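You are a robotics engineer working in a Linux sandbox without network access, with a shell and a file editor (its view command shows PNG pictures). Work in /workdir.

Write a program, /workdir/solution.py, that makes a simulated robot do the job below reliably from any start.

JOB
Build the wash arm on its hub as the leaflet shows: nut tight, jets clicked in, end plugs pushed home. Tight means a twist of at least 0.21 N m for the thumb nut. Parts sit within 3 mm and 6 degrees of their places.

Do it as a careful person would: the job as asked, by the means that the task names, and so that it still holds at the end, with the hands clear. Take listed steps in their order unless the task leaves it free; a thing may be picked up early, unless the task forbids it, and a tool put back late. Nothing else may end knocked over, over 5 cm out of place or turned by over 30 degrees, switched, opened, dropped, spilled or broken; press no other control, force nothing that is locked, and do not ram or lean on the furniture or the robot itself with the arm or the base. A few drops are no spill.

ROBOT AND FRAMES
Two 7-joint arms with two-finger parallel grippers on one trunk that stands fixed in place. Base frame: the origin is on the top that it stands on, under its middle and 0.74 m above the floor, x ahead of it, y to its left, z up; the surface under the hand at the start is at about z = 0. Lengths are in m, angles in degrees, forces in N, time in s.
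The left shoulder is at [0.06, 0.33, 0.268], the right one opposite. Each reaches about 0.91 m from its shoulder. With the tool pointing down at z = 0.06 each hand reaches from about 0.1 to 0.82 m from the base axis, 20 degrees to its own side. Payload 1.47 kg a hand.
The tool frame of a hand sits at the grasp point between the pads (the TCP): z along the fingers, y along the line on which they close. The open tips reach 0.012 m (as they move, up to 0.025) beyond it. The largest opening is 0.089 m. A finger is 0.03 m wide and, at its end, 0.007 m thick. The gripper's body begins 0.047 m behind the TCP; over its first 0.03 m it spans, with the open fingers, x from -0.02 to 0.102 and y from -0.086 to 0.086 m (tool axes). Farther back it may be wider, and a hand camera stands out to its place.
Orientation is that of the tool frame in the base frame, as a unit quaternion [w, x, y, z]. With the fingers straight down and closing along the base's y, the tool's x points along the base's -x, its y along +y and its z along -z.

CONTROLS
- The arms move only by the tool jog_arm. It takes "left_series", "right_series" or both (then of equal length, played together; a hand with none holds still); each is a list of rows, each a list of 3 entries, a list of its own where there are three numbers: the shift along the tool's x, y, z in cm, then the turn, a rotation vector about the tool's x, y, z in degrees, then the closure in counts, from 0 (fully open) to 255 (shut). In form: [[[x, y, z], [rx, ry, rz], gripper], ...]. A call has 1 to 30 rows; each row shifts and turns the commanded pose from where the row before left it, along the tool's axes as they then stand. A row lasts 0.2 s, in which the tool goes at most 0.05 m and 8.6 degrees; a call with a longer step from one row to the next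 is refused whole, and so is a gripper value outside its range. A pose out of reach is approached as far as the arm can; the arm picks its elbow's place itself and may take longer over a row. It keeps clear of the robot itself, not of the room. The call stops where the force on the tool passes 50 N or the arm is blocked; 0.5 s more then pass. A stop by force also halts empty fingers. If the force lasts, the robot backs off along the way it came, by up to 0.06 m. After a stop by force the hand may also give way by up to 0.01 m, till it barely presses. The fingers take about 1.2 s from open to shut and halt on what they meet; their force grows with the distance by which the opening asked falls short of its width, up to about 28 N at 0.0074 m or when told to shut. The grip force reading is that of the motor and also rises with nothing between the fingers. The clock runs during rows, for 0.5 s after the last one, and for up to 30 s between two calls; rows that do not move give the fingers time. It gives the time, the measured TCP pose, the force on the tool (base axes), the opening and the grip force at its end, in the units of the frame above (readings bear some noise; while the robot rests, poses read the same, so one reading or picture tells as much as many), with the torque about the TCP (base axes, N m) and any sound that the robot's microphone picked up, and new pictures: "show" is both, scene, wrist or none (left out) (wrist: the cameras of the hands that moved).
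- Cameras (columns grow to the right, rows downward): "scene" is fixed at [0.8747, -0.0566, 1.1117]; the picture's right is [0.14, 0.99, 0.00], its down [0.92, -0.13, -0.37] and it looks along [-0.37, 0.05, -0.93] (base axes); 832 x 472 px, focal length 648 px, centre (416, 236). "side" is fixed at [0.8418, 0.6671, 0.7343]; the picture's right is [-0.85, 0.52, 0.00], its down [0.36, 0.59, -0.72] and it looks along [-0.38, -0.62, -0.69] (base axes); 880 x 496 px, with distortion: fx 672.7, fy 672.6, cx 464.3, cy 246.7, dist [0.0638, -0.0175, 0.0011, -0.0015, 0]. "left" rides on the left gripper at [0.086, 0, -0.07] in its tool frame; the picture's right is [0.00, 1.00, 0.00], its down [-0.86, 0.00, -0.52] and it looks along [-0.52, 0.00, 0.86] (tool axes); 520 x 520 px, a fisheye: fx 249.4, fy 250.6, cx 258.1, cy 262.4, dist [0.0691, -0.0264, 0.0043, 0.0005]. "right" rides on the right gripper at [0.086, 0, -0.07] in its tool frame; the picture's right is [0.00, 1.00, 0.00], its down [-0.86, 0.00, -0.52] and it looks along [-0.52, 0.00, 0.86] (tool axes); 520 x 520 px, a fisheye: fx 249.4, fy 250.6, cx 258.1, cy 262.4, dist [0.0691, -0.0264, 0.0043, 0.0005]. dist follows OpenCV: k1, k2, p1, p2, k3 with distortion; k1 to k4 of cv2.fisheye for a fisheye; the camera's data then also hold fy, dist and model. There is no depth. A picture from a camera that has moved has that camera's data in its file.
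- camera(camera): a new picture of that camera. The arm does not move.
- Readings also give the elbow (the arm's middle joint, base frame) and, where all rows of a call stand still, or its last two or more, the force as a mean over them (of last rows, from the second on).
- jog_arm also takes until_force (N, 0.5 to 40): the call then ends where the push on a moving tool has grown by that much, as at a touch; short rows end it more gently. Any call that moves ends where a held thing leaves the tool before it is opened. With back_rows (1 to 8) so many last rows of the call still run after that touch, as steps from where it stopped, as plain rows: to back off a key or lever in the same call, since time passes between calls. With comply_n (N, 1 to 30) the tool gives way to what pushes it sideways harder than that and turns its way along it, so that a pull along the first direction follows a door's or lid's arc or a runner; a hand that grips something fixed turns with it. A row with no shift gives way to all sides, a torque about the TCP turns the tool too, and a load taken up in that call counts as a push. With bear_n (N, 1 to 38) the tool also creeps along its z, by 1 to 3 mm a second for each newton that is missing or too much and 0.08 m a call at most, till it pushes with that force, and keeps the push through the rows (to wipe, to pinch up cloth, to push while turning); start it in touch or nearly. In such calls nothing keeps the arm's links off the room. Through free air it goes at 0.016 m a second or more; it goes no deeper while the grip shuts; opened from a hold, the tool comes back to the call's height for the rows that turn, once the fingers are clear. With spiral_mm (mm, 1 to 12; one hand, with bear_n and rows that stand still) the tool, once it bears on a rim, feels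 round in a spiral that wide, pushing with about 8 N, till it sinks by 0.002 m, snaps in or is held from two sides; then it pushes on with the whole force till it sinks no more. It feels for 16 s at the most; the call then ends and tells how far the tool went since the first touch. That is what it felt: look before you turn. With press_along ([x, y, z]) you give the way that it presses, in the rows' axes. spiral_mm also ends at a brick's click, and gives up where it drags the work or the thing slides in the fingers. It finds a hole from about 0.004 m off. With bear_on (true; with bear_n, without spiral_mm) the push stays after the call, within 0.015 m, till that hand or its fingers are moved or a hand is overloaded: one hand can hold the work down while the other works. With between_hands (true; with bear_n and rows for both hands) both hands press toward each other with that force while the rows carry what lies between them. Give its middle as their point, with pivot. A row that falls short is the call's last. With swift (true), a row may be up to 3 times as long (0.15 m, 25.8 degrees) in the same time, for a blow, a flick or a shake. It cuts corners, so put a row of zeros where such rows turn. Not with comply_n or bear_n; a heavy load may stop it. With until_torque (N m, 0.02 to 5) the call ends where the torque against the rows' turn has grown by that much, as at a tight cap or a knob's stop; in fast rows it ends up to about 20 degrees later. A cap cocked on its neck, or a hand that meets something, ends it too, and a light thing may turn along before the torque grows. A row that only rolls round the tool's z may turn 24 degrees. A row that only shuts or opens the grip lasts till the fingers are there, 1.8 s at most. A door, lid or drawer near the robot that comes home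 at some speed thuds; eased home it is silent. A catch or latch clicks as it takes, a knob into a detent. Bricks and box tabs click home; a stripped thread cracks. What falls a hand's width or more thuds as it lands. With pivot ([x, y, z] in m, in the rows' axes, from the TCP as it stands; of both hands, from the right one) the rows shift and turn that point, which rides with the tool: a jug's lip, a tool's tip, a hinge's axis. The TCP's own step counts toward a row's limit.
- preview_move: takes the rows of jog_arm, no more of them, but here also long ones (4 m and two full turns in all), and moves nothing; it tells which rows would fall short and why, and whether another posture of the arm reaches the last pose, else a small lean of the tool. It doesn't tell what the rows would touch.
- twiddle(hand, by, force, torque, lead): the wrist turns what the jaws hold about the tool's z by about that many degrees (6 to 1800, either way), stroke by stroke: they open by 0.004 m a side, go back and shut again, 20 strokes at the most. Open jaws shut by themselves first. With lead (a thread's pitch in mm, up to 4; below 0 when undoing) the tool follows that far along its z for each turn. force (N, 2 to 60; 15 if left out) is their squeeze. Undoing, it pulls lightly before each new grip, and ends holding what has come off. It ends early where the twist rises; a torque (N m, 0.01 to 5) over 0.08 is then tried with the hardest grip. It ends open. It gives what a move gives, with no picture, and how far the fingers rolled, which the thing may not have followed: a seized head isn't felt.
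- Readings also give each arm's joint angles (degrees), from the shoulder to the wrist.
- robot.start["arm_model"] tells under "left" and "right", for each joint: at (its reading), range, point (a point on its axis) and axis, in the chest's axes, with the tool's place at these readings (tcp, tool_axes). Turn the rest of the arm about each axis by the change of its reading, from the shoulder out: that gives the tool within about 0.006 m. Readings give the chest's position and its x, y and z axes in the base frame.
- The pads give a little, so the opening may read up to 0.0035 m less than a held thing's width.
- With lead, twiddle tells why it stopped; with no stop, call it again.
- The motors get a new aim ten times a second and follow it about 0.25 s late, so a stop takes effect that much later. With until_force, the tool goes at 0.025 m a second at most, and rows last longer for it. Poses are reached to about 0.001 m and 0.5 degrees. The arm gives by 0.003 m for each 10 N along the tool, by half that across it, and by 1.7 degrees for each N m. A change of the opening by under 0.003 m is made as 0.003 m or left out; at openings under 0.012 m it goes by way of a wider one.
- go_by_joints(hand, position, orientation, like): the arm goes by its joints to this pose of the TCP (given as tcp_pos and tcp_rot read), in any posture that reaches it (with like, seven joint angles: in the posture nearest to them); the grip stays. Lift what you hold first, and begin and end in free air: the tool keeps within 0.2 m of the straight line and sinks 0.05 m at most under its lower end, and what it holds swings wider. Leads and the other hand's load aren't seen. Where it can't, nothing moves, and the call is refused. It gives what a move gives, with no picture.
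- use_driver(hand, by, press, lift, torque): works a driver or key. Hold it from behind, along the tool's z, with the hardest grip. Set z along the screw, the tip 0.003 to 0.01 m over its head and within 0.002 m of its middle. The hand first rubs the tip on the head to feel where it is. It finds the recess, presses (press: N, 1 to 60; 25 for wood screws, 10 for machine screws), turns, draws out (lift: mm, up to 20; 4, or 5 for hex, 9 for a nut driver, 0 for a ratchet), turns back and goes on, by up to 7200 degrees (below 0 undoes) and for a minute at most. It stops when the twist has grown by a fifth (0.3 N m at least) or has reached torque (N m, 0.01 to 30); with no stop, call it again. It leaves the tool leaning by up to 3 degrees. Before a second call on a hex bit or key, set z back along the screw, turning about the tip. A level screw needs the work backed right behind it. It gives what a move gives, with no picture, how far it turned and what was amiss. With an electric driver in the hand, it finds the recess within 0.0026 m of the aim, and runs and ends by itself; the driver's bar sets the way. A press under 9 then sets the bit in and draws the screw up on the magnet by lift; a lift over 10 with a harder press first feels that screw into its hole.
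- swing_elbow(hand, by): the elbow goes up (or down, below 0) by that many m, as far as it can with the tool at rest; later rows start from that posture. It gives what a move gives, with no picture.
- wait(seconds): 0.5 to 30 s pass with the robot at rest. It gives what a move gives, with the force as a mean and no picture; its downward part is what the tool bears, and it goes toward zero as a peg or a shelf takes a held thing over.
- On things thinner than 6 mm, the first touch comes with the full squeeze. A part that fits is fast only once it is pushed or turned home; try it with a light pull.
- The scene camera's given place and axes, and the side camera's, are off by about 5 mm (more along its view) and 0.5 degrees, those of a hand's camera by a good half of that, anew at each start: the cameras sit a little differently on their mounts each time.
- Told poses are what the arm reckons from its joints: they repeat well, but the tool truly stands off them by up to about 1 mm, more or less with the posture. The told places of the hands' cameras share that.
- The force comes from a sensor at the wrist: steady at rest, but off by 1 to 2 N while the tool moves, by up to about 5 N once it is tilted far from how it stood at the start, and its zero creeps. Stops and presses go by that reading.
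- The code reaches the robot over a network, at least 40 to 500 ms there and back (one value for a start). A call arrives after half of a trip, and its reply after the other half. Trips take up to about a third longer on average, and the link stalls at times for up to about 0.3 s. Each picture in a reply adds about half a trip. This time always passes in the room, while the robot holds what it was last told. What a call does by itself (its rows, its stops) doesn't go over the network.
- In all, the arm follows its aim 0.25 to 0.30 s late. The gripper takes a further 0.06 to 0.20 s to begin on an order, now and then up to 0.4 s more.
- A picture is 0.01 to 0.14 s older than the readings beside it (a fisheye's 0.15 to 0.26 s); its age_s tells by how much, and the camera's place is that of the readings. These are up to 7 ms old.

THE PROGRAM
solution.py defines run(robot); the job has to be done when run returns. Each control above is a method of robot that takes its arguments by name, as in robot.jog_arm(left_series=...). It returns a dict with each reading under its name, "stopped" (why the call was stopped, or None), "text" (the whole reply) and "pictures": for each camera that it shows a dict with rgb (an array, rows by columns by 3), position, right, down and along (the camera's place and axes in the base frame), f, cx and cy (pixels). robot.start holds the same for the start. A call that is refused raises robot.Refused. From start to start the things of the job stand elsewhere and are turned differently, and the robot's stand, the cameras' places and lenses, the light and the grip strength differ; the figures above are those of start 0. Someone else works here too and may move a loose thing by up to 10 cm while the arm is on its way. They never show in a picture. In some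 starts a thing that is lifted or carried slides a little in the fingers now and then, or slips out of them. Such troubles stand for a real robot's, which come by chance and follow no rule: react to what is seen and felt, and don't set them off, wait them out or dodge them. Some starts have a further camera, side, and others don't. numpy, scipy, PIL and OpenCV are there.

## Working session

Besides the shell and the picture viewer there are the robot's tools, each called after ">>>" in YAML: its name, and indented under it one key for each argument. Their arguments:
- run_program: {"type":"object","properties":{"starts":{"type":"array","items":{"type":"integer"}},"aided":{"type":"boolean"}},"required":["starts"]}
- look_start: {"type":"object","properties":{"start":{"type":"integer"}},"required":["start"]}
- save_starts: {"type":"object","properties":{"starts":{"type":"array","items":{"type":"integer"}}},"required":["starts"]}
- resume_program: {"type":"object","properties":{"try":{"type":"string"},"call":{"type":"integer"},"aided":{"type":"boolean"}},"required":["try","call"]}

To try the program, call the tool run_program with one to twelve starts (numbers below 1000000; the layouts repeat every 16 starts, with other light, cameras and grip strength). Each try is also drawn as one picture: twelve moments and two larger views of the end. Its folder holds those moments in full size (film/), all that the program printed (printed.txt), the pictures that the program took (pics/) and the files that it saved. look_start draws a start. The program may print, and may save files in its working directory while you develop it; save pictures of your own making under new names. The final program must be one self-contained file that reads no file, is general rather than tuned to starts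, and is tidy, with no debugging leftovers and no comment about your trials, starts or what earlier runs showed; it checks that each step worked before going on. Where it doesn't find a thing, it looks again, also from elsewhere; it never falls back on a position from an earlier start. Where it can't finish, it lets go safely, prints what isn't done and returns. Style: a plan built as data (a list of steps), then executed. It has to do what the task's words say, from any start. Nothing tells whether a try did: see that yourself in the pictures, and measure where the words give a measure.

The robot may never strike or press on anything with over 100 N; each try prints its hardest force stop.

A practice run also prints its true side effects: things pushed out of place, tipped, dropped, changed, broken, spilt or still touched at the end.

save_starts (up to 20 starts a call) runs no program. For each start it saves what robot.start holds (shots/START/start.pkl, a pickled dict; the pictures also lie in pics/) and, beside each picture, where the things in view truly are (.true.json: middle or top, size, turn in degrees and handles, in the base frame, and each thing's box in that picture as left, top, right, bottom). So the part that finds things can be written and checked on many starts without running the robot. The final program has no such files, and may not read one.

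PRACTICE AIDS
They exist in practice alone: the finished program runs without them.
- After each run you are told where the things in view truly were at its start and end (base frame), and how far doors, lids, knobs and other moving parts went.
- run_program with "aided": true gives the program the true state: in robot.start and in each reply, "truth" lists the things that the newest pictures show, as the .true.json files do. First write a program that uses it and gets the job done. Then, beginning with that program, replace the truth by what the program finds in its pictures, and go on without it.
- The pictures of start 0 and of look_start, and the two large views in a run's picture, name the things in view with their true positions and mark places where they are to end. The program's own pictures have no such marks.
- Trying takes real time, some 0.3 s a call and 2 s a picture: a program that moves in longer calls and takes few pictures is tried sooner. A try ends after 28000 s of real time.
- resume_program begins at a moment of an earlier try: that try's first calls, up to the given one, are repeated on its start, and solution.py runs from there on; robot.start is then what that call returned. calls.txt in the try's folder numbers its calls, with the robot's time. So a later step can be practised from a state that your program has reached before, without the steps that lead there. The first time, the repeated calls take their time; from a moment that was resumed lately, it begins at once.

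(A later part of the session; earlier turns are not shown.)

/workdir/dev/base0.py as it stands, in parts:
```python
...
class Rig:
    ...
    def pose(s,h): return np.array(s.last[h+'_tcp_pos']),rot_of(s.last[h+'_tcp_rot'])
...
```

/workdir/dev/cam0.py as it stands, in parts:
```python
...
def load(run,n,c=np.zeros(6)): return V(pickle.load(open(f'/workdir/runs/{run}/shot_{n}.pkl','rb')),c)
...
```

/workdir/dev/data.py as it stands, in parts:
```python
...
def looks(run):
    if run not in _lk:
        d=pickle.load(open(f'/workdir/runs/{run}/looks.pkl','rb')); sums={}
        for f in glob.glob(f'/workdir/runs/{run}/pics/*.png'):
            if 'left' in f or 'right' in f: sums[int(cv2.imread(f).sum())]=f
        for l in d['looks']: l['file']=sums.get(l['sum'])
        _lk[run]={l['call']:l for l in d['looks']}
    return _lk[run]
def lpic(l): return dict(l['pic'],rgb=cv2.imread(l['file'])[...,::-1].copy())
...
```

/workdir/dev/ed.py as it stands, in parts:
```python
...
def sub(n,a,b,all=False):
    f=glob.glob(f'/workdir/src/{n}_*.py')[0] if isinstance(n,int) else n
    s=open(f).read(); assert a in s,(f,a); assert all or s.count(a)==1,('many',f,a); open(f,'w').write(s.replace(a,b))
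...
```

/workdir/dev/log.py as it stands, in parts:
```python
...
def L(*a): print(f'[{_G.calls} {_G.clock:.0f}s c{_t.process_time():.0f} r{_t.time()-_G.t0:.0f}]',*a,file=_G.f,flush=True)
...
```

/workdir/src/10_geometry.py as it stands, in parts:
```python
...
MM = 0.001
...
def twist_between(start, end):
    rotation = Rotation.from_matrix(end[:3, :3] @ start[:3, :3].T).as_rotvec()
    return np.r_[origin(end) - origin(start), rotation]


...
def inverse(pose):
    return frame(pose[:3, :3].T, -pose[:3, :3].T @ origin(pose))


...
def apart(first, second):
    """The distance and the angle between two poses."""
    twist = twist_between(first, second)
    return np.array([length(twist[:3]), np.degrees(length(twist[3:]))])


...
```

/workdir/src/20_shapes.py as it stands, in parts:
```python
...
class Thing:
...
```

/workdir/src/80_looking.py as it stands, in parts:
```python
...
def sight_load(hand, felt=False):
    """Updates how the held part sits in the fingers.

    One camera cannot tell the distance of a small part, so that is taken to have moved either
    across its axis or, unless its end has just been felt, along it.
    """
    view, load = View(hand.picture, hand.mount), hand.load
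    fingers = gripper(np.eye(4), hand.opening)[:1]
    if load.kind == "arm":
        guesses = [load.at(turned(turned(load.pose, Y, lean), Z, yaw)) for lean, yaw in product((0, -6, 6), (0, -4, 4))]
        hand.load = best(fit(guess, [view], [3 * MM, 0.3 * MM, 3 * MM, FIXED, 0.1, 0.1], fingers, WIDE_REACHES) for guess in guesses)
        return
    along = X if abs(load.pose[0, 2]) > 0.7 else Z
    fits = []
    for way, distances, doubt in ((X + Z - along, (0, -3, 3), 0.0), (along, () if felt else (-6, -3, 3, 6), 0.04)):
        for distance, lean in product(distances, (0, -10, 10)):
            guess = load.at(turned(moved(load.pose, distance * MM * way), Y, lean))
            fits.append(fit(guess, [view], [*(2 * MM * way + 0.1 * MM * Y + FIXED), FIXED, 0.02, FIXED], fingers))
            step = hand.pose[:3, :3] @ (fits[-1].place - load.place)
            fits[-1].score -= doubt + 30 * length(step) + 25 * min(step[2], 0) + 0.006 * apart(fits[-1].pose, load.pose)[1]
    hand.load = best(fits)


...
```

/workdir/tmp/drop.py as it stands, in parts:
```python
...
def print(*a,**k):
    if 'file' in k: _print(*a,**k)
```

```bash
cd /workdir; cat src/85_skills.py src/90_plan.py; cat tmp/p2.py
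```

```text
# ---------------------------------------------------------------- handling the parts

NUT_TORQUE, NUT_LEAD, NUT_STROKE = 0.33, 1.25, 150


def close_on(hand, name):
    """Goes to the end of the hand's route and shuts the fingers on what is there."""
    if hand.feel(hand.route.tool, 4) > 3 * MM:
        raise Setback(f"the fingers met something on their way to the {name}")
    hand.open_to(0)
    if hand.opening < 5 * MM:
        raise Setback(f"the fingers missed the {name}")


def take(bench, part, plan):
    """Picks a loose part up by the route that plan gives, and gives the hand."""
    hand = approach(bench, plan, lambda hand, views: sight_part(bench, part, views))
    hand.taking_route = hand.route
    close_on(hand, part.kind)
    held = inverse(hand.pose) @ tidied(part)
    bench.things.remove(part)
    hand.load = part.at(moved(held, -held[1, 3] * Y))
    leave(hand)
    return hand


def release(hand):
    """Lets go, draws back, and gives the views from there and from the route's lookout."""
    lookout = hand.route.lookout
    hand.open_to(max(hand.route.opening, hand.opening + 4 * MM))
    close = hand.look(drawn_back(hand))
    leave(hand)
    return [close, hand.look(lookout)]


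def lay_down(bench, route):
    hand = start_on(bench, route)
    hand.settle(route.hover)
    hand.feel(moved(route.tool, -3 * MM * Z), 3)
    part = carried(hand.pose, hand.load)[0]
    bench.things.append(part)
    sight_part(bench, part, release(hand))


def pass_over(bench, giver):
    """Passes a part that is held by its lower end to the other hand, which takes its top; gives that hand."""
    taker, width = bench.other(giver), load_width(giver.load)
    for hand in (giver, taker):
        start_on(bench, plan_meeting(bench, hand, hand.load, width))
        hand.move(hand.route.hover)
        hand.settle(hand.route.tool)
    taker.feel(giver.pose @ shift(giver.load.place[0], 0, 2 * tip_reach(width) + 3.5 * MM) @ turn(X, 180), 4)
    taker.open_to(0)
    if abs(taker.opening - width) > 4 * MM:
        raise Setback(f"the other hand missed the {giver.load.kind}")
    taker.load, taker.taking_route = carried(inverse(taker.pose) @ giver.pose, giver.load)[0], None
    giver.open_to(giver.route.opening)
    for hand in (giver, taker):
        leave(hand)
    return taker


def regrip(bench, part, near):
    """Lays an awkward part on a free spot: more handily if it can be held squarely, else as it comes."""
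    def doubt(route):
        return bench.failures(route) + (not is_fair(route)) / 2 if route else np.inf

    squarely = part.kind != "arm" and doubt(plan_regrip(bench, part, near)) <= doubt(plan_pinch(bench, part, near))
    hand = take(bench, part, partial(plan_regrip if squarely else plan_pinch, bench, part, near))
    bench.failed_routes.append(hand.taking_route)
    lay_down(bench, (plan_laying if squarely else plan_setting_aside)(bench, hand, hand.load, near))


def swing(bench, degrees):
    hand = approach(bench, lambda: plan_swing(bench, degrees), lambda hand, views: sight_hub(bench, views))
    close_on(hand, "boss")
    hand.move(turned(hand.aim, Z, degrees))
    bench.hub = bench.swung(degrees).hub
    hand.open_to(hand.route.opening)
    leave(hand)


def swing_until(bench, feasible):
    """Turns the wash arm on its hub by the least angle that makes something feasible; False if none does."""
    if ARM not in bench.short:
        return False
    works = lru_cache(None)(lambda degrees: bool(feasible(bench.swung(degrees))))
    for margin, degrees in product((10, 0), sorted(range(-180, 181, 10), key=abs)[1:]):
        if all(works((degrees + error) % 360) for error in (0, -margin, margin)) and swings_freely(bench, degrees):
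            strokes = 1 if plan_swing(bench, 1.1 * degrees) else 2
            for _ in range(strokes):
                swing(bench, degrees / strokes)
            return True
    return False


def covers(bench, part):
    """Whether the wash arm hangs nearer over a part than it has to."""
    along, across, _ = np.abs(apply(inverse(bench.hub.pose), part.place))
    return overhang(bench.seated(ARM), [part]) > 0.25 and across < 2 * along


def fetch(bench, seat):
    """Takes a part for the seat so that it can be seated, and gives the hand."""
    seen_closely = []
    for care in (1, 1, 1, 1, 0.6, 0.6, 0, 0):
        parts = sorted(bench.known(seat.kind) or seek(bench, seat.kind), key=lambda part: -tilt(tidied(part)))
        handy = [part for part in parts if lies_handily(bench, part)]
        for part in handy:
            if can_fetch(bench, part, seat, care):
                hand = take(bench, part, lambda: plan_fetch(bench, part, seat))
                if abs(hand.opening - hand.taking_route.width) > 4 * MM:
                    raise Setback(f"the {part.kind} sits askew in the fingers")
                hand.load.pose = pointed(hand.load.pose, unit(hand.load.pose[:3, 2] * (1, 0, 1)))
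                return hand
        if parts[0] not in seen_closely:
            seen_closely.append(parts[0])
            sight_part(bench, parts[0], views_of(bench, parts[0].place, max(0.07, parts[0].shape.radius)))
        elif seat in (ARM, NUT) and tilt(parts[0].pose) > 135 and plan_by_collar(bench, parts[0]):
            hand = pass_over(bench, take(bench, parts[0], lambda: plan_by_collar(bench, parts[0])))
            if plan_seating(bench, hand, hand.load, seat):
                return hand
            lay_down(bench, plan_setting_aside(bench, hand, hand.load, BETWEEN_HANDS))
        elif handy:
            if not swing_until(bench, lambda swung: is_fair(plan_fetch(swung, handy[0], seat), care)):
                regrip(bench, handy[0], BETWEEN_HANDS)
        elif not (covers(bench, parts[0]) and swing_until(bench, lambda swung: not covers(swung, parts[0]))):
            regrip(bench, parts[0], BETWEEN_HANDS if seat in PLUG_SEATS else parts[0].place)
    raise Setback(f"the {seat.kind} cannot be taken the right way")


def next_try(offsets, misses):
    """Of the offsets from where the mouth was seen, the index of the likeliest one after these misses."""
    chances = np.exp(-length(offsets) / (1.0 * MM))
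    for miss in misses:
        chances *= 1 - 0.98 * np.exp(-(length(offsets - miss) / (0.9 * MM)) ** 2)
    return chances.argmax()


def entry_to(bench, hand, seat):
    """The tool pose at which the held part meets the mouth of its seat."""
    held = hand.pose @ hand.load.pose
    goal = min(seat_poses(bench, seat), key=lambda pose: apart(pose, held)[1])
    return goal @ shift(z=seat.mouth - seat.loose) @ inverse(hand.load.pose)


def lower_in(bench, hand, seat):
    """Lowers the held part into its seat as far as it goes lightly.

    Where it meets the rim, it is lifted and tried close by. At a shallow seat the first try is
    on the rim on purpose, so that sinking in can be told from the play of the parts.
    """
    def probe(reach, force):
        hand.feel(moved(entry, -(rim + reach) * Z), force)
        return seen[2] - hand.pose[2, 3] - rim

    sink, play = seat.mouth - seat.loose, 0.5 * MM + 0.02 * abs(seat.pose[0, 3])
    misses, seen, touch = [], np.zeros(3), None
    for _ in range(18):
        entry = entry_to(bench, hand, seat)
        misses, seen = misses * int(length(level(origin(entry) - seen)) < 1.5 * MM), origin(entry)
        offsets = (hand.snapped(seen + grid(4 * MM, 0.5 * MM)) - seen) * (1, 1, 0)
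        on_purpose, rim = (seat.rim, 0.0) if touch is None else (False, seen[2] - touch)
        misses.append(bench.hub.pose[:3, :3] @ seat.rim if on_purpose else offsets[next_try(offsets, misses)])
        entry = moved(entry, misses[-1])
        hand.move(moved(entry, max(3 * MM, hand.aim[2, 3] - seen[2]) * Z))
        depth = probe(12 * MM, 3) if on_purpose else probe(5 * MM, 8)
        if depth > 2 * MM and not on_purpose:
            depth = probe(sink + 6 * MM, 10)
        if depth > sink + 4 * MM:
            raise Lost(f"the {seat.name} meets nothing at its place")
        if depth > max(sink / 2, sink - 6 * MM) and not on_purpose:
            bench.short[seat] = seat.loose
            return
        touch, surprise = hand.pose[2, 3] if seat.rim else None, rim + depth - play
        sight_seat(bench, seat, hand.look(moved(entry, (5 * MM - min(surprise, 0)) * Z)))
        if MM < abs(surprise) < 10 * MM:
            hand.load.pose = moved(hand.load.pose, surprise * hand.load.pose[:3, 2])
        sight_load(hand, felt=True)
    raise Setback(f"the {seat.name} does not go in")


def feed_in(bench, hand, seat):
    """Feels the held plug into the tube and pushes it on until it holds."""
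    for aside, up in ((0, 0), (0, 0), (3, 1), (-3, -1)):
        entry, outward = entry_to(bench, hand, seat), bench.seated(seat).pose[:3, 2]
        hand.move(moved(entry, (5 * outward + aside * np.cross(Z, outward) + up * Z) * MM))
        hand.tare()
        hand.jog([hand.aim] * 10, may_stop=True, bear_n=16, spiral_mm=4, press_along=(-outward @ hand.aim[:3, :3]).tolist())
        depth = (origin(entry) - origin(hand.pose)) @ outward
        ease_off([hand])
        if depth > 5 * MM:
            bench.short[seat] = max(seat.loose, seat.mouth - depth)
            return
        sight_seat(bench, seat, hand.look(moved(entry, 0.012 * outward)))
        sight_load(hand)
    raise Setback(f"the {seat.name} does not go in")


def seat_part(bench, hand, seat):
    """Brings the held part to its seat and leaves it there; gives the views on drawing back.

    For a plug the other hand holds the wash arm still meanwhile.
    """
    def plan():
        return plan_seating(bench, hand, hand.load, seat, 2 * MM)

    def refresh(hand, views):
        sight_hub(bench, views)
        sight_seat(bench, seat, views[-1])
        sight_load(hand)

    helper = None
    if seat in PLUG_SEATS:
        start_on(bench, plan())
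        helper = approach(bench, lambda: plan_steadying(bench, seat, hand.route), lambda hand, views: sight_hub(bench, views))
        close_on(helper, "wash arm")
    approach(bench, plan, refresh)
    (feed_in if helper else lower_in)(bench, hand, seat)
    if seat is ARM:
        place_hub(bench, carried(hand.pose, hand.load)[0])
    views = release(hand)
    if helper:
        helper.open_to(helper.route.opening)
        leave(helper)
    sight_hub(bench, views)
    return views


def fit_part(bench, seat):
    """Fetches a part, sets it in its seat and makes sure that it sits there."""
    confirm(bench, seat, [] if seat in bench.short else seat_part(bench, fetch(bench, seat), seat))


def tighten(bench, seat):
    """Runs the nut down and twists it tight; if it binds before it is down, it is run back for a new start.

    Each stroke begins at the same turn of the wrist, since the elbow swings wide near the end of the wrist's travel.
    """
    def plan():
        return plan_from_above(bench, bench.seated(seat).place - 3 * MM * Z, NUT_WIDTH, seat, NUT_STROKE)

    def refresh(hand, views):
        sight_hub(bench, views)
        sight_seat(bench, seat, views[-1])

    def stroke(way):
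        """Turns the nut on or back by one stroke, and gives why that ended early, if it did."""
        start = hand.route.tool @ turn(Z, NUT_STROKE * (way < 0))
        hand.move(moved(start, (hand.pose[2, 3] - start[2, 3]) * Z))
        reply = hand.call("twiddle", may_stop=True, hand=hand.side, by=way * NUT_STROKE, force=25, torque=NUT_TORQUE, lead=way * NUT_LEAD)
        run_down = way * abs(reply.get("fingers rolled", 0)) / 360 * NUT_LEAD * MM
        bench.short[seat] = np.clip(bench.short[seat] - run_down, 0.1 * MM, seat.loose)
        return reply["stopped"]

    hand = approach(bench, plan, refresh)
    if hand.feel(hand.route.tool, 4) > 3 * MM:
        raise Setback("the fingers met something on their way to the nut")
    tight = "torque asked" in next(filter(None, (stroke(1) for _ in range(24))), "")
    if tight and bench.short[seat] > 2.5 * MM:
        any(stroke(-1) for _ in range(int((seat.loose - bench.short[seat]) / (NUT_LEAD * MM) * 360 / NUT_STROKE) + 2))
        raise Setback("the nut binds before it is down")
    confirm(bench, seat, release(hand))
    if not tight:
        raise Setback("the nut does not come tight")
    bench.short[seat] = 0.0


def click_in(bench, seat):
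    """Presses a jet down with the shut fingers, leaning toward the hub so that the hub does not tip."""
    hand = approach(bench, lambda: plan_from_above(bench, bench.seated(seat).place + 13 * MM * Z, 0),
                    lambda hand, views: sight_hub(bench, views))
    hand.tare()
    if not 2 * MM < hand.feel(moved(hand.route.tool, -12 * MM * Z), 4) < 18 * MM:
        leave(hand)
        confirm(bench, seat, [])
        raise Setback(f"the fingers did not meet the {seat.name}")
    if not press(hand, unit(1.8 * level(bench.hub.place - bench.seated(seat).place) - Z), 0.018):
        raise Setback(f"the {seat.name} gave way without a click")
    bench.short[seat] = 0.0


def touch_end(bench, seat, plan):
    """Sets a hand's shut fingers against the plug in a seat, and gives the hand."""
    hand = approach(bench, plan, lambda hand, views: sight_hub(bench, views))
    hand.tare()
    hand.feel(moved(hand.route.tool, -7 * MM * bench.seated(seat).pose[:3, 2]), 2.5)
    return hand


def push_plugs_home(bench, *seats):
    """Squeezes the wash arm lengthwise between both hands, one on each plug."""
    for care in (1, 0):
        if is_fair(plan_both_pushes(bench), care) or swing_until(bench, lambda swung: is_fair(plan_both_pushes(swung), care)):
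            break
    first = touch_end(bench, seats[0], lambda: plan_both_pushes(bench))
    touch_end(bench, seats[1], lambda: plan_end_push(bench, bench.other(first), seats[1]))
    if not squeeze(*bench.hands, sum(map(bench.short.get, seats)) + 0.03):
        look_along(bench)
        raise Setback("the push met no firm stop")
    bench.short.update(dict.fromkeys(seats, 0.0))


def look_along(bench):
    """Looks along the wash arm for every part that can be seen on it."""
    for hand in bench.hands:
        leave(hand)
    for side in (0, 1):
        views = views_of(bench, bench.seated(JET_SEATS[2 + side]).place, 0.15)
        sight_hub(bench, views)
        for seat in [NUT] + (JET_SEATS + PLUG_SEATS)[side::2]:
            confirm(bench, seat, views)


def inspect(bench):
    look_along(bench)
    if any(map(bench.short.get, PLUG_SEATS)):
        raise Setback("an end plug still stands out")


def let_go(bench):
    """Frees both hands from whatever they are at, and lays down what they hold."""
    for hand in bench.hands:
        if hand.route:
            bench.failed_routes.append(hand.route)
            if not hand.load:
                hand.open_to(hand.route.opening)
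    for hand in bench.hands:
        leave(hand)
    for hand in bench.hands:
        if hand.load:
            lay_down(bench, plan_setting_aside(bench, hand, hand.load, origin(hand.pose)) or hand.taking_route)


# ---------------------------------------------------------------- the plan

@dataclass(eq=False)
class Step:
    """One step of the job; it is done while its seats are filled and, if it says so, home."""
    name: str
    action: callable
    seats: tuple = ()
    home: bool = False

    def holds_on(self, bench):
        return all(seat in bench.short and not (self.home and bench.short[seat]) for seat in self.seats)


PLAN = [
    Step("check the hand cameras", get_ready),
    Step("find the hub and the parts", survey),
    *(Step(f"fit the {seat.name}", fit_part, (seat,)) for seat in (RING, ARM, SPACER, NUT)),
    Step("tighten the thumb nut", tighten, (NUT,), home=True),
    *(Step(f"fit the {seat.name}", fit_part, (seat,)) for seat in JET_SEATS),
    *(Step(f"click in the {seat.name}", click_in, (seat,), home=True) for seat in JET_SEATS),
    *(Step(f"fit the {seat.name}", fit_part, (seat,)) for seat in PLUG_SEATS),
    Step("push both end plugs home", push_plugs_home, tuple(PLUG_SEATS), home=True),
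    Step("look the wash arm over", inspect),
    Step("draw the hands clear", park),
]
TRIES_PER_STEP = 8


def attempt(name, action, *arguments):
    """Carries an action out, and gives the setback that it met, if any."""
    try:
        action(*arguments)
    except Setback as setback:
        print(f"Could not {name}: {setback}.")
        return setback
    return None


def carry_out(bench, step, look_first):
    if look_first and bench.hub:
        survey(bench)
    step.action(bench, *step.seats)
    for hand in bench.hands:
        leave(hand)


def run(robot):
    bench, finished, setbacks = Bench(robot), set(), Counter()
    lost = False
    while left := [step for step in PLAN if step not in finished or not step.holds_on(bench)]:
        step = left[0]
        if setbacks[step] == TRIES_PER_STEP:
            attempt("draw the hands clear", park, bench)
            print("Not done:", "; ".join(step.name for step in left[:-1]))
            return
        setback = attempt(step.name, carry_out, bench, step, lost)
        if setback:
            finished.discard(step)
            setbacks[step] += 1
            all(attempt("let go", let_go, bench) for _ in range(3))
        else:
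            finished.add(step)
        lost = isinstance(setback, Lost) or setback and setbacks[step] % 3 == 0
    print("The wash arm is built.")
exec(open('/workdir/dev/data.py').read())
class H: pass
for d in sorted(glob.glob('/workdir/runs/044_*')):
    run=d.split('/')[-1]; L=looks(run); prev=None
    for c in sorted(L):
        l=L[c]
        if not l['load'] or l['load'][0]!='plug' or not l['file']: prev=None; continue
        first=prev is None; prev=prev or l
        load=Thing(*prev['load']); mount=inverse(l['tool'])@l['pose']
        view=View(lpic(l),mount); fingers=gripper(np.eye(4),l['opening'])[:1]
        way=Z if abs(load.pose[0,2])>.7 else X
        row=[]
        for lean in (-20,-10,0,10,20):
            fs=[fit(load.at(turned(moved(load.pose,dist*MM*way),Y,lean)),[view],[*(2*MM*way+.1*MM*Y+FIXED),FIXED,.02,FIXED],fingers) for dist in (0,-3,3)]
            f=best(fs); row.append(f'{np.degrees(twist_between(load.pose,f.pose)[4]):+5.1f}:{f.score:.2f}')
        print(run[-4:],c,load.place/MM,(load.pose[:3,2]*10).round(),*row)
```

```bash
cd /workdir; cat dev/build.sh dev/ed.py
```

```text
16:50 planner dry run OK on all tested layouts (fixed slant sign); Group/work() rotor fit; insert(); Lost
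run 018 (8 starts, 55 min): stack+jets+click OK in 0,1,4; TODO plugs, go_by_joints refusals, upper arm blocked (1,7), 'no hand can get there' loops
## ctx5 began 17:46 Dec 31
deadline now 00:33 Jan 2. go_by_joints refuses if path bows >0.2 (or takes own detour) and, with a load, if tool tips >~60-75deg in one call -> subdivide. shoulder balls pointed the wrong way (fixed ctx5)
jet probe depth: miss = .5+.02r, hit = +7mm. single-view attitudes unreliable
## ctx6 began 19:04 Dec 31
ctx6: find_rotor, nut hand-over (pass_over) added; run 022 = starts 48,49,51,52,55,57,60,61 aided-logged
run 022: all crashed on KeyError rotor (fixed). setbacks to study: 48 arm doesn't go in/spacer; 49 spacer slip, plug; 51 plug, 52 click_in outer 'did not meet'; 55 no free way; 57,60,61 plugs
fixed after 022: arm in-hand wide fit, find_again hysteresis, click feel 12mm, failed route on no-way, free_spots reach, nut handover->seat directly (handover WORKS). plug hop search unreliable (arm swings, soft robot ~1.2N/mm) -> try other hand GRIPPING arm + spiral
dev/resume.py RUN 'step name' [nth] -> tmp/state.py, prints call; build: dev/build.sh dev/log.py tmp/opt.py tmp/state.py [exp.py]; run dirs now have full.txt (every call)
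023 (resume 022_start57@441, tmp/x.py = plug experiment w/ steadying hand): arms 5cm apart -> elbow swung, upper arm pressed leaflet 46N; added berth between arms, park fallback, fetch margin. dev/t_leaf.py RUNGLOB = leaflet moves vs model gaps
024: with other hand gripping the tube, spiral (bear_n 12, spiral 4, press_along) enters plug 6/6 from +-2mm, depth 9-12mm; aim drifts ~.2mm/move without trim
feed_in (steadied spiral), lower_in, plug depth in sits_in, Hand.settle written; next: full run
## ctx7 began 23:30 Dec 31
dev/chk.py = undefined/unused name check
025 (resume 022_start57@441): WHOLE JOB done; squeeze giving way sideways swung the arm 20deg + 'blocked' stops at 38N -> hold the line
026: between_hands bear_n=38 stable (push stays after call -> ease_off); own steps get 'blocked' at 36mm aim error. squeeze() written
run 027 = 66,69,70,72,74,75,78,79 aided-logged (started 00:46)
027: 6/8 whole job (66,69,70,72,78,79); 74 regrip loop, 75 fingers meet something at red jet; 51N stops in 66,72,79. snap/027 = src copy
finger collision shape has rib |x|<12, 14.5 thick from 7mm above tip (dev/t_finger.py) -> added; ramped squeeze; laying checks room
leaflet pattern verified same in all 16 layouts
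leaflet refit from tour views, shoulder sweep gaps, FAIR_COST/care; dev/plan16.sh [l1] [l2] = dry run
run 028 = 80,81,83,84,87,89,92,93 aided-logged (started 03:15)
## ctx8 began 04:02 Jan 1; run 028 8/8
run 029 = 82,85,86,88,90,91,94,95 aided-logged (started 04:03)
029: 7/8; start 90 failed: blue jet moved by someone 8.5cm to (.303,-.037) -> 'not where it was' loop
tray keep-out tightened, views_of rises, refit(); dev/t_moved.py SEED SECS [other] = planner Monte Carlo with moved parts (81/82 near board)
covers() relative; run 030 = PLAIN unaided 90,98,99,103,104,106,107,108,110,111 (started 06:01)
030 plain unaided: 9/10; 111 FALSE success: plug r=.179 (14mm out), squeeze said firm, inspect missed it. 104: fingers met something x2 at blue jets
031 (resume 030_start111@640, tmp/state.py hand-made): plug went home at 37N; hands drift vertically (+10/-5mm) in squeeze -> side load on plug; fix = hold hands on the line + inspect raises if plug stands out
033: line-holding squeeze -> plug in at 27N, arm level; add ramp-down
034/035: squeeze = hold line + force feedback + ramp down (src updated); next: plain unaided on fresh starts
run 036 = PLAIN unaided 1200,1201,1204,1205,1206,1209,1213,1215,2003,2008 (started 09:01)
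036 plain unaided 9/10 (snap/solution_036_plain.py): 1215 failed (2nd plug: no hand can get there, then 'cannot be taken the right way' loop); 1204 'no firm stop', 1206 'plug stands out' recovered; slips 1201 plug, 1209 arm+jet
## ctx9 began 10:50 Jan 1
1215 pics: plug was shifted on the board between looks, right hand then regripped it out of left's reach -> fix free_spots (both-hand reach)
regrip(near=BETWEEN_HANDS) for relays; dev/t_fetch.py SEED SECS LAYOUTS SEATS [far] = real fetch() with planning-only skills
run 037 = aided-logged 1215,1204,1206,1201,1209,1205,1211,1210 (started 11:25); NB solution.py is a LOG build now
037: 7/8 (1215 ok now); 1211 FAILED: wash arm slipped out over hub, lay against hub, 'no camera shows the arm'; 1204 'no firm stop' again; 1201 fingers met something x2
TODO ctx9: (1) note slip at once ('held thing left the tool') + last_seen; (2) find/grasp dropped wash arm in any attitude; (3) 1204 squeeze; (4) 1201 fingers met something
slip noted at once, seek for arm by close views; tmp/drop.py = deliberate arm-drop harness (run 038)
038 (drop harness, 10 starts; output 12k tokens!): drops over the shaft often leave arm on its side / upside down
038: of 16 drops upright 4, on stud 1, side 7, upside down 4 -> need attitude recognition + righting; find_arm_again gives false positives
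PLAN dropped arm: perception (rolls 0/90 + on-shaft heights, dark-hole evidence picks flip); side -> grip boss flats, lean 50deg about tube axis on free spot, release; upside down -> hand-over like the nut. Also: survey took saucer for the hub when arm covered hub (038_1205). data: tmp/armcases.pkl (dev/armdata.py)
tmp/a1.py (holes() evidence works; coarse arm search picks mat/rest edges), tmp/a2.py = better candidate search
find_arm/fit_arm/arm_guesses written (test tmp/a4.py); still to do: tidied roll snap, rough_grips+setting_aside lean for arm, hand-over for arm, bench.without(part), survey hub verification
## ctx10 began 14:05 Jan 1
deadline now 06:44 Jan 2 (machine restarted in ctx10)
ctx10: righting code written (rough_grips arm, TOPPLING_LEAN, hand-over general, Bench.without); dev/t_drop.py SEED SECS LAYOUTS = offline test
t_drop offline OK (all stands); find_arm on normal views ~1mm (start 4: 2.7mm)
run 039 = drop harness with righting (solution.py is a HARNESS build)
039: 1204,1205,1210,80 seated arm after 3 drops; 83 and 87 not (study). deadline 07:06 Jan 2
039: toppling + hand-over WORK. Perception faults: single-view 6DOF arm fit wrong on normal case (87, REGRESSION); raised arm (z66, end on stud) not found; strip at x=.667 false positive (.5)
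dev/armdata.py: cases()/cviews/cbench from 039 (tmp/armsets); plan: single view keeps attitude, score needs both long sides (table edge was the false match), raised guesses
toppling at 50deg with 4mm drop rolled back twice (1205) -> 55deg, tips at centre, set down to touch
find_arm_again: old validated fit if holes show, else 2-view find_arm, single view keeps pose
run 040 = drop harness again (snap/040); tmp/armsets deleted
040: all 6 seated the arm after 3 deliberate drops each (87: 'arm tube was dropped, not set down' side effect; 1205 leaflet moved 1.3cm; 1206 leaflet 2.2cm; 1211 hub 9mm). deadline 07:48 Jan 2
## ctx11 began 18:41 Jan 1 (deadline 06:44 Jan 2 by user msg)
run 041 = PLAIN unaided (snap/solution_041_plain.py) 3015,3011,3018,3019,3021,3023,3008,3010,3012,3014 (started 18:45)
041 plain unaided 9/10: 3010 failed (red jet slipped out, ended on floor z=-.654). 3015 'nut does not come tight' + 'no firm stop'; 3012 'no firm stop'; 3019/3023 plug 'no hand can get there' (recovered); 3008 'blue jet not where it was' x3
solution.py may be a PROBE now; plain = snap/solution_041_plain.py
042 probe: in 3015 twiddle (right hand, hub y=+.077) swung the elbow (q3 -103) onto the leaflet, 40 N -> keep elbow in check while twiddling
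twiddle works up to the q7 limit and swivels the elbow (left q3~50 always; touched leaflet in 1206/3015) -> try single strokes + own roll back
043 probe: single 150deg twiddles from q7=+85 with own roll back: q3<=27, no lean, works (15 strokes). TODO put into tighten()
tighten() now single strokes (src edited; needs test)
run 044 = aided-logged 3015,3014,3023,3019,3008,3021 (solution.py is a LOG build)
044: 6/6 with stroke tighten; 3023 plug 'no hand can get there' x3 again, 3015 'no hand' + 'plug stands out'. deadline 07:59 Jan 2
#!/bin/sh
cd /workdir; cat src/[0-9]*.py $@ > solution.py
import glob
def sub(n,a,b,all=False):
    f=glob.glob(f'/workdir/src/{n}_*.py')[0] if isinstance(n,int) else n
    s=open(f).read(); assert a in s,(f,a); assert all or s.count(a)==1,('many',f,a); open(f,'w').write(s.replace(a,b))
def redef(n,name,text):
    """replace a top-level def/class"""
    import re
    f=glob.glob(f'/workdir/src/{n}_*.py')[0]; s=open(f).read()
    m=re.search(r'^(def|class) '+name+r'\b.*?\n\n\n',s,re.S|re.M); assert m,name
    open(f,'w').write(s[:m.start()]+(text.strip('\n')+'\n\n\n' if text.strip() else '')+s[m.end():])
```

```bash
cd /workdir; export OMP_NUM_THREADS=1 OPENBLAS_NUM_THREADS=1
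cp src/80_looking.py tmp/80_before.py
cat > tmp/p3.py <<'E'
exec(open('/workdir/dev/data.py').read())
class H: pass
for d in sorted(glob.glob('/workdir/runs/044_*')):
    run=d.split('/')[-1]; L=looks(run); prev=None
    for c in sorted(L):
        l=L[c]
        if not l['load'] or l['load'][0]!='plug' or not l['file']: prev=None; continue
        prev=prev or l
        h=H(); h.load=Thing(*prev['load']); h.mount=inverse(l['tool'])@l['pose']; h.picture=lpic(l); h.opening=l['opening']; h.pose=l['tool']
        old=h.load; sight_load(h)
        print(run[-4:],c,(old.place/MM).round(1),(old.pose[:3,2]).round(2),'->',((h.load.place-old.place)/MM).round(1),f'{np.degrees(twist_between(old.pose,h.load.pose)[4]):+5.1f}',round(h.load.score,2))
E
python3 tmp/p3.py > tmp/p3_before.txt; cat tmp/p3_before.txt
python3 - <<'E'
exec(open('dev/ed.py').read())
sub(80,'''    along = X if abs(load.pose[0, 2]) > 0.7 else Z
    fits = []
''','''    along = X if abs(load.pose[0, 2]) > 0.7 else Z
    doubt_per_degree = 0.025 if load.kind == "plug" else 0.006
    fits = []
''')
sub(80,"+ 0.006 * apart(fits[-1].pose, load.pose)[1]","+ doubt_per_degree * apart(fits[-1].pose, load.pose)[1]")
E
sh dev/build.sh; python3 tmp/p3.py > tmp/p3_after.txt; echo; cat tmp/p3_after.txt
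```

```text
3008 463 [23.  0. 16.] [-1.  0. -0.] -> [ 0.  -0.  -0.4]  +0.2 0.46
3008 464 [23.  0. 16.] [-1.  0. -0.] -> [ 0.  -0.  -0.4]  -0.1 0.45
3008 511 [23.2  0.  16.1] [-1.  0. -0.] -> [-0. -0. -1.]  +1.0 0.45
3008 512 [23.2  0.  16.1] [-1.  0. -0.] -> [ 0.   0.  -1.2]  +2.0 0.45
3014 409 [22.8  0.  15.4] [-1. -0.  0.] -> [ 0.   0.  -1.4]  +6.5 0.37
3014 410 [22.8  0.  15.4] [-1. -0.  0.] -> [ 0.   0.  -1.2]  +5.8 0.38
3014 458 [23.3  0.  16. ] [-1. -0.  0.] -> [ 0.  -0.  -0.3]  -0.2 0.46
3014 459 [23.3  0.  16. ] [-1. -0.  0.] -> [ 0.  -0.  -0.4]  -0.3 0.52
3015 612 [23.   0.  15.8] [-1.  0. -0.] -> [ 0.   0.  -1.9]  +6.4 0.37
3015 613 [23.   0.  15.8] [-1.  0. -0.] -> [ 0.  -0.  -1.8]  +6.2 0.41
3015 664 [23.2  0.  15.7] [-1. -0.  0.] -> [ 0.   0.  -1.4]  +1.7 0.44
3015 665 [23.2  0.  15.7] [-1. -0.  0.] -> [ 0.  -0.  -1.2]  +1.5 0.42
3019 469 [22.6  0.  15.1] [-1. -0. -0.] -> [-1.7 -0.   0. ]  +3.0 0.42
3019 470 [22.6  0.  15.1] [-1. -0. -0.] -> [-0.  -0.1 -1.7]  +9.1 0.38
3019 695 [22.6  0.  15.7] [-1.  0. -0.] -> [-0.   0.  -0.1]  +0.3 0.52
3019 696 [22.6  0.  15.7] [-1.  0. -0.] -> [-0.  0.  0.]  +0.2 0.48
3021 467 [23.   0.  15.6] [-1.  0.  0.] -> [ 0.   0.  -1.3]  +2.0 0.48
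3021 468 [23.   0.  15.6] [-1.  0.  0.] -> [ 0.   0.  -1.3]  +2.0 0.49
3021 521 [22.7  0.  15.4] [-1.  0. -0.] -> [ 0.   0.1 -1.2]  +6.4 0.44
3021 522 [22.7  0.  15.4] [-1.  0. -0.] -> [-0.  -0.  -0.2]  -0.2 0.46
3023 521 [23.   0.  16.5] [-1.  0. -0.] -> [ 0.  -0.1 -0.7]  -0.2 0.51
3023 522 [23.   0.  16.5] [-1.  0. -0.] -> [ 0.  -0.  -0.7]  -0.4 0.51
3023 577 [23.  0. 16.] [-1. -0. -0.] -> [ 0.  -0.  -1.8]  +6.2 0.47
3023 578 [23.  0. 16.] [-1. -0. -0.] -> [ 0.   0.  -1.8]  +7.8 0.42
3023 605 [23.8  0.  16.1] [-1. -0.  0.] -> [ 0.  -0.1 -1.2]  +1.8 0.46
3023 606 [23.8  0.  16.1] [-1. -0.  0.] -> [ 0.  -0.  -1.5]  +7.7 0.44
3023 633 [23.6  0.  16. ] [-1.  0. -0.] -> [ 0.  -0.1 -0.3]  +6.8 0.46
3023 683 [23.1  0.  15.9] [-1. -0. -0.] -> [ 0.  -0.   0.2]  -0.2 0.43
3023 684 [23.1  0.  15.9] [-1. -0. -0.] -> [0.  0.1 0.4]  -0.3 0.42

3008 463 [23.  0. 16.] [-1.  0. -0.] -> [ 0.  -0.  -0.4]  +0.2 0.45
3008 464 [23.  0. 16.] [-1.  0. -0.] -> [ 0.  -0.  -0.4]  -0.1 0.45
3008 511 [23.2  0.  16.1] [-1.  0. -0.] -> [-0. -0. -1.]  +1.0 0.43
3008 512 [23.2  0.  16.1] [-1.  0. -0.] -> [ 0.   0.  -1.2]  +2.0 0.41
3014 409 [22.8  0.  15.4] [-1. -0.  0.] -> [ 0.   0.  -0.8]  +1.6 0.33
3014 410 [22.8  0.  15.4] [-1. -0.  0.] -> [-0.   0.  -0.6]  +1.4 0.31
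3014 458 [23.3  0.  16. ] [-1. -0.  0.] -> [ 0.  -0.  -0.3]  -0.2 0.45
3014 459 [23.3  0.  16. ] [-1. -0.  0.] -> [ 0.  -0.  -0.4]  -0.3 0.51
3015 612 [23.   0.  15.8] [-1.  0. -0.] -> [-0.  -0.1 -1.3]  +1.1 0.34
3015 613 [23.   0.  15.8] [-1.  0. -0.] -> [-0.  -0.1 -1.2]  +1.0 0.33
3015 664 [23.2  0.  15.7] [-1. -0.  0.] -> [ 0.   0.  -1.4]  +1.7 0.41
3015 665 [23.2  0.  15.7] [-1. -0.  0.] -> [-0. -0. -1.]  +1.1 0.4
3019 469 [22.6  0.  15.1] [-1. -0. -0.] -> [-0.  -0.1 -1.3]  +0.2 0.42
3019 470 [22.6  0.  15.1] [-1. -0. -0.] -> [ 0.  -0.1 -1.7]  -0.1 0.37
3019 695 [22.6  0.  15.7] [-1.  0. -0.] -> [-0.   0.  -0.1]  +0.3 0.51
3019 696 [22.6  0.  15.7] [-1.  0. -0.] -> [-0.  0.  0.]  +0.2 0.48
3021 467 [23.   0.  15.6] [-1.  0.  0.] -> [ 0.   0.  -1.3]  +2.0 0.44
3021 468 [23.   0.  15.6] [-1.  0.  0.] -> [ 0.   0.  -1.3]  +2.0 0.45
3021 521 [22.7  0.  15.4] [-1.  0. -0.] -> [-0.  -0.  -0.3]  +0.0 0.43
3021 522 [22.7  0.  15.4] [-1.  0. -0.] -> [-0.  -0.  -0.2]  -0.2 0.46
3023 521 [23.   0.  16.5] [-1.  0. -0.] -> [ 0.  -0.1 -0.7]  -0.2 0.51
3023 522 [23.   0.  16.5] [-1.  0. -0.] -> [ 0.  -0.  -0.7]  -0.4 0.51
3023 577 [23.  0. 16.] [-1. -0. -0.] -> [ 0.  -0.  -1.6]  +2.4 0.42
3023 578 [23.  0. 16.] [-1. -0. -0.] -> [-0.  -0.  -0.5]  +0.5 0.38
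3023 605 [23.8  0.  16.1] [-1. -0.  0.] -> [-0.  -0.1 -0.9]  +0.4 0.45
3023 606 [23.8  0.  16.1] [-1. -0.  0.] -> [-0.  -0.1 -0.2]  +0.3 0.41
3023 633 [23.6  0.  16. ] [-1.  0. -0.] -> [-0.  -0.   0.8]  +0.5 0.45
3023 683 [23.1  0.  15.9] [-1. -0. -0.] -> [ 0.  -0.   0.2]  -0.2 0.42
3023 684 [23.1  0.  15.9] [-1. -0. -0.] -> [0.  0.1 0.4]  -0.3 0.41
```

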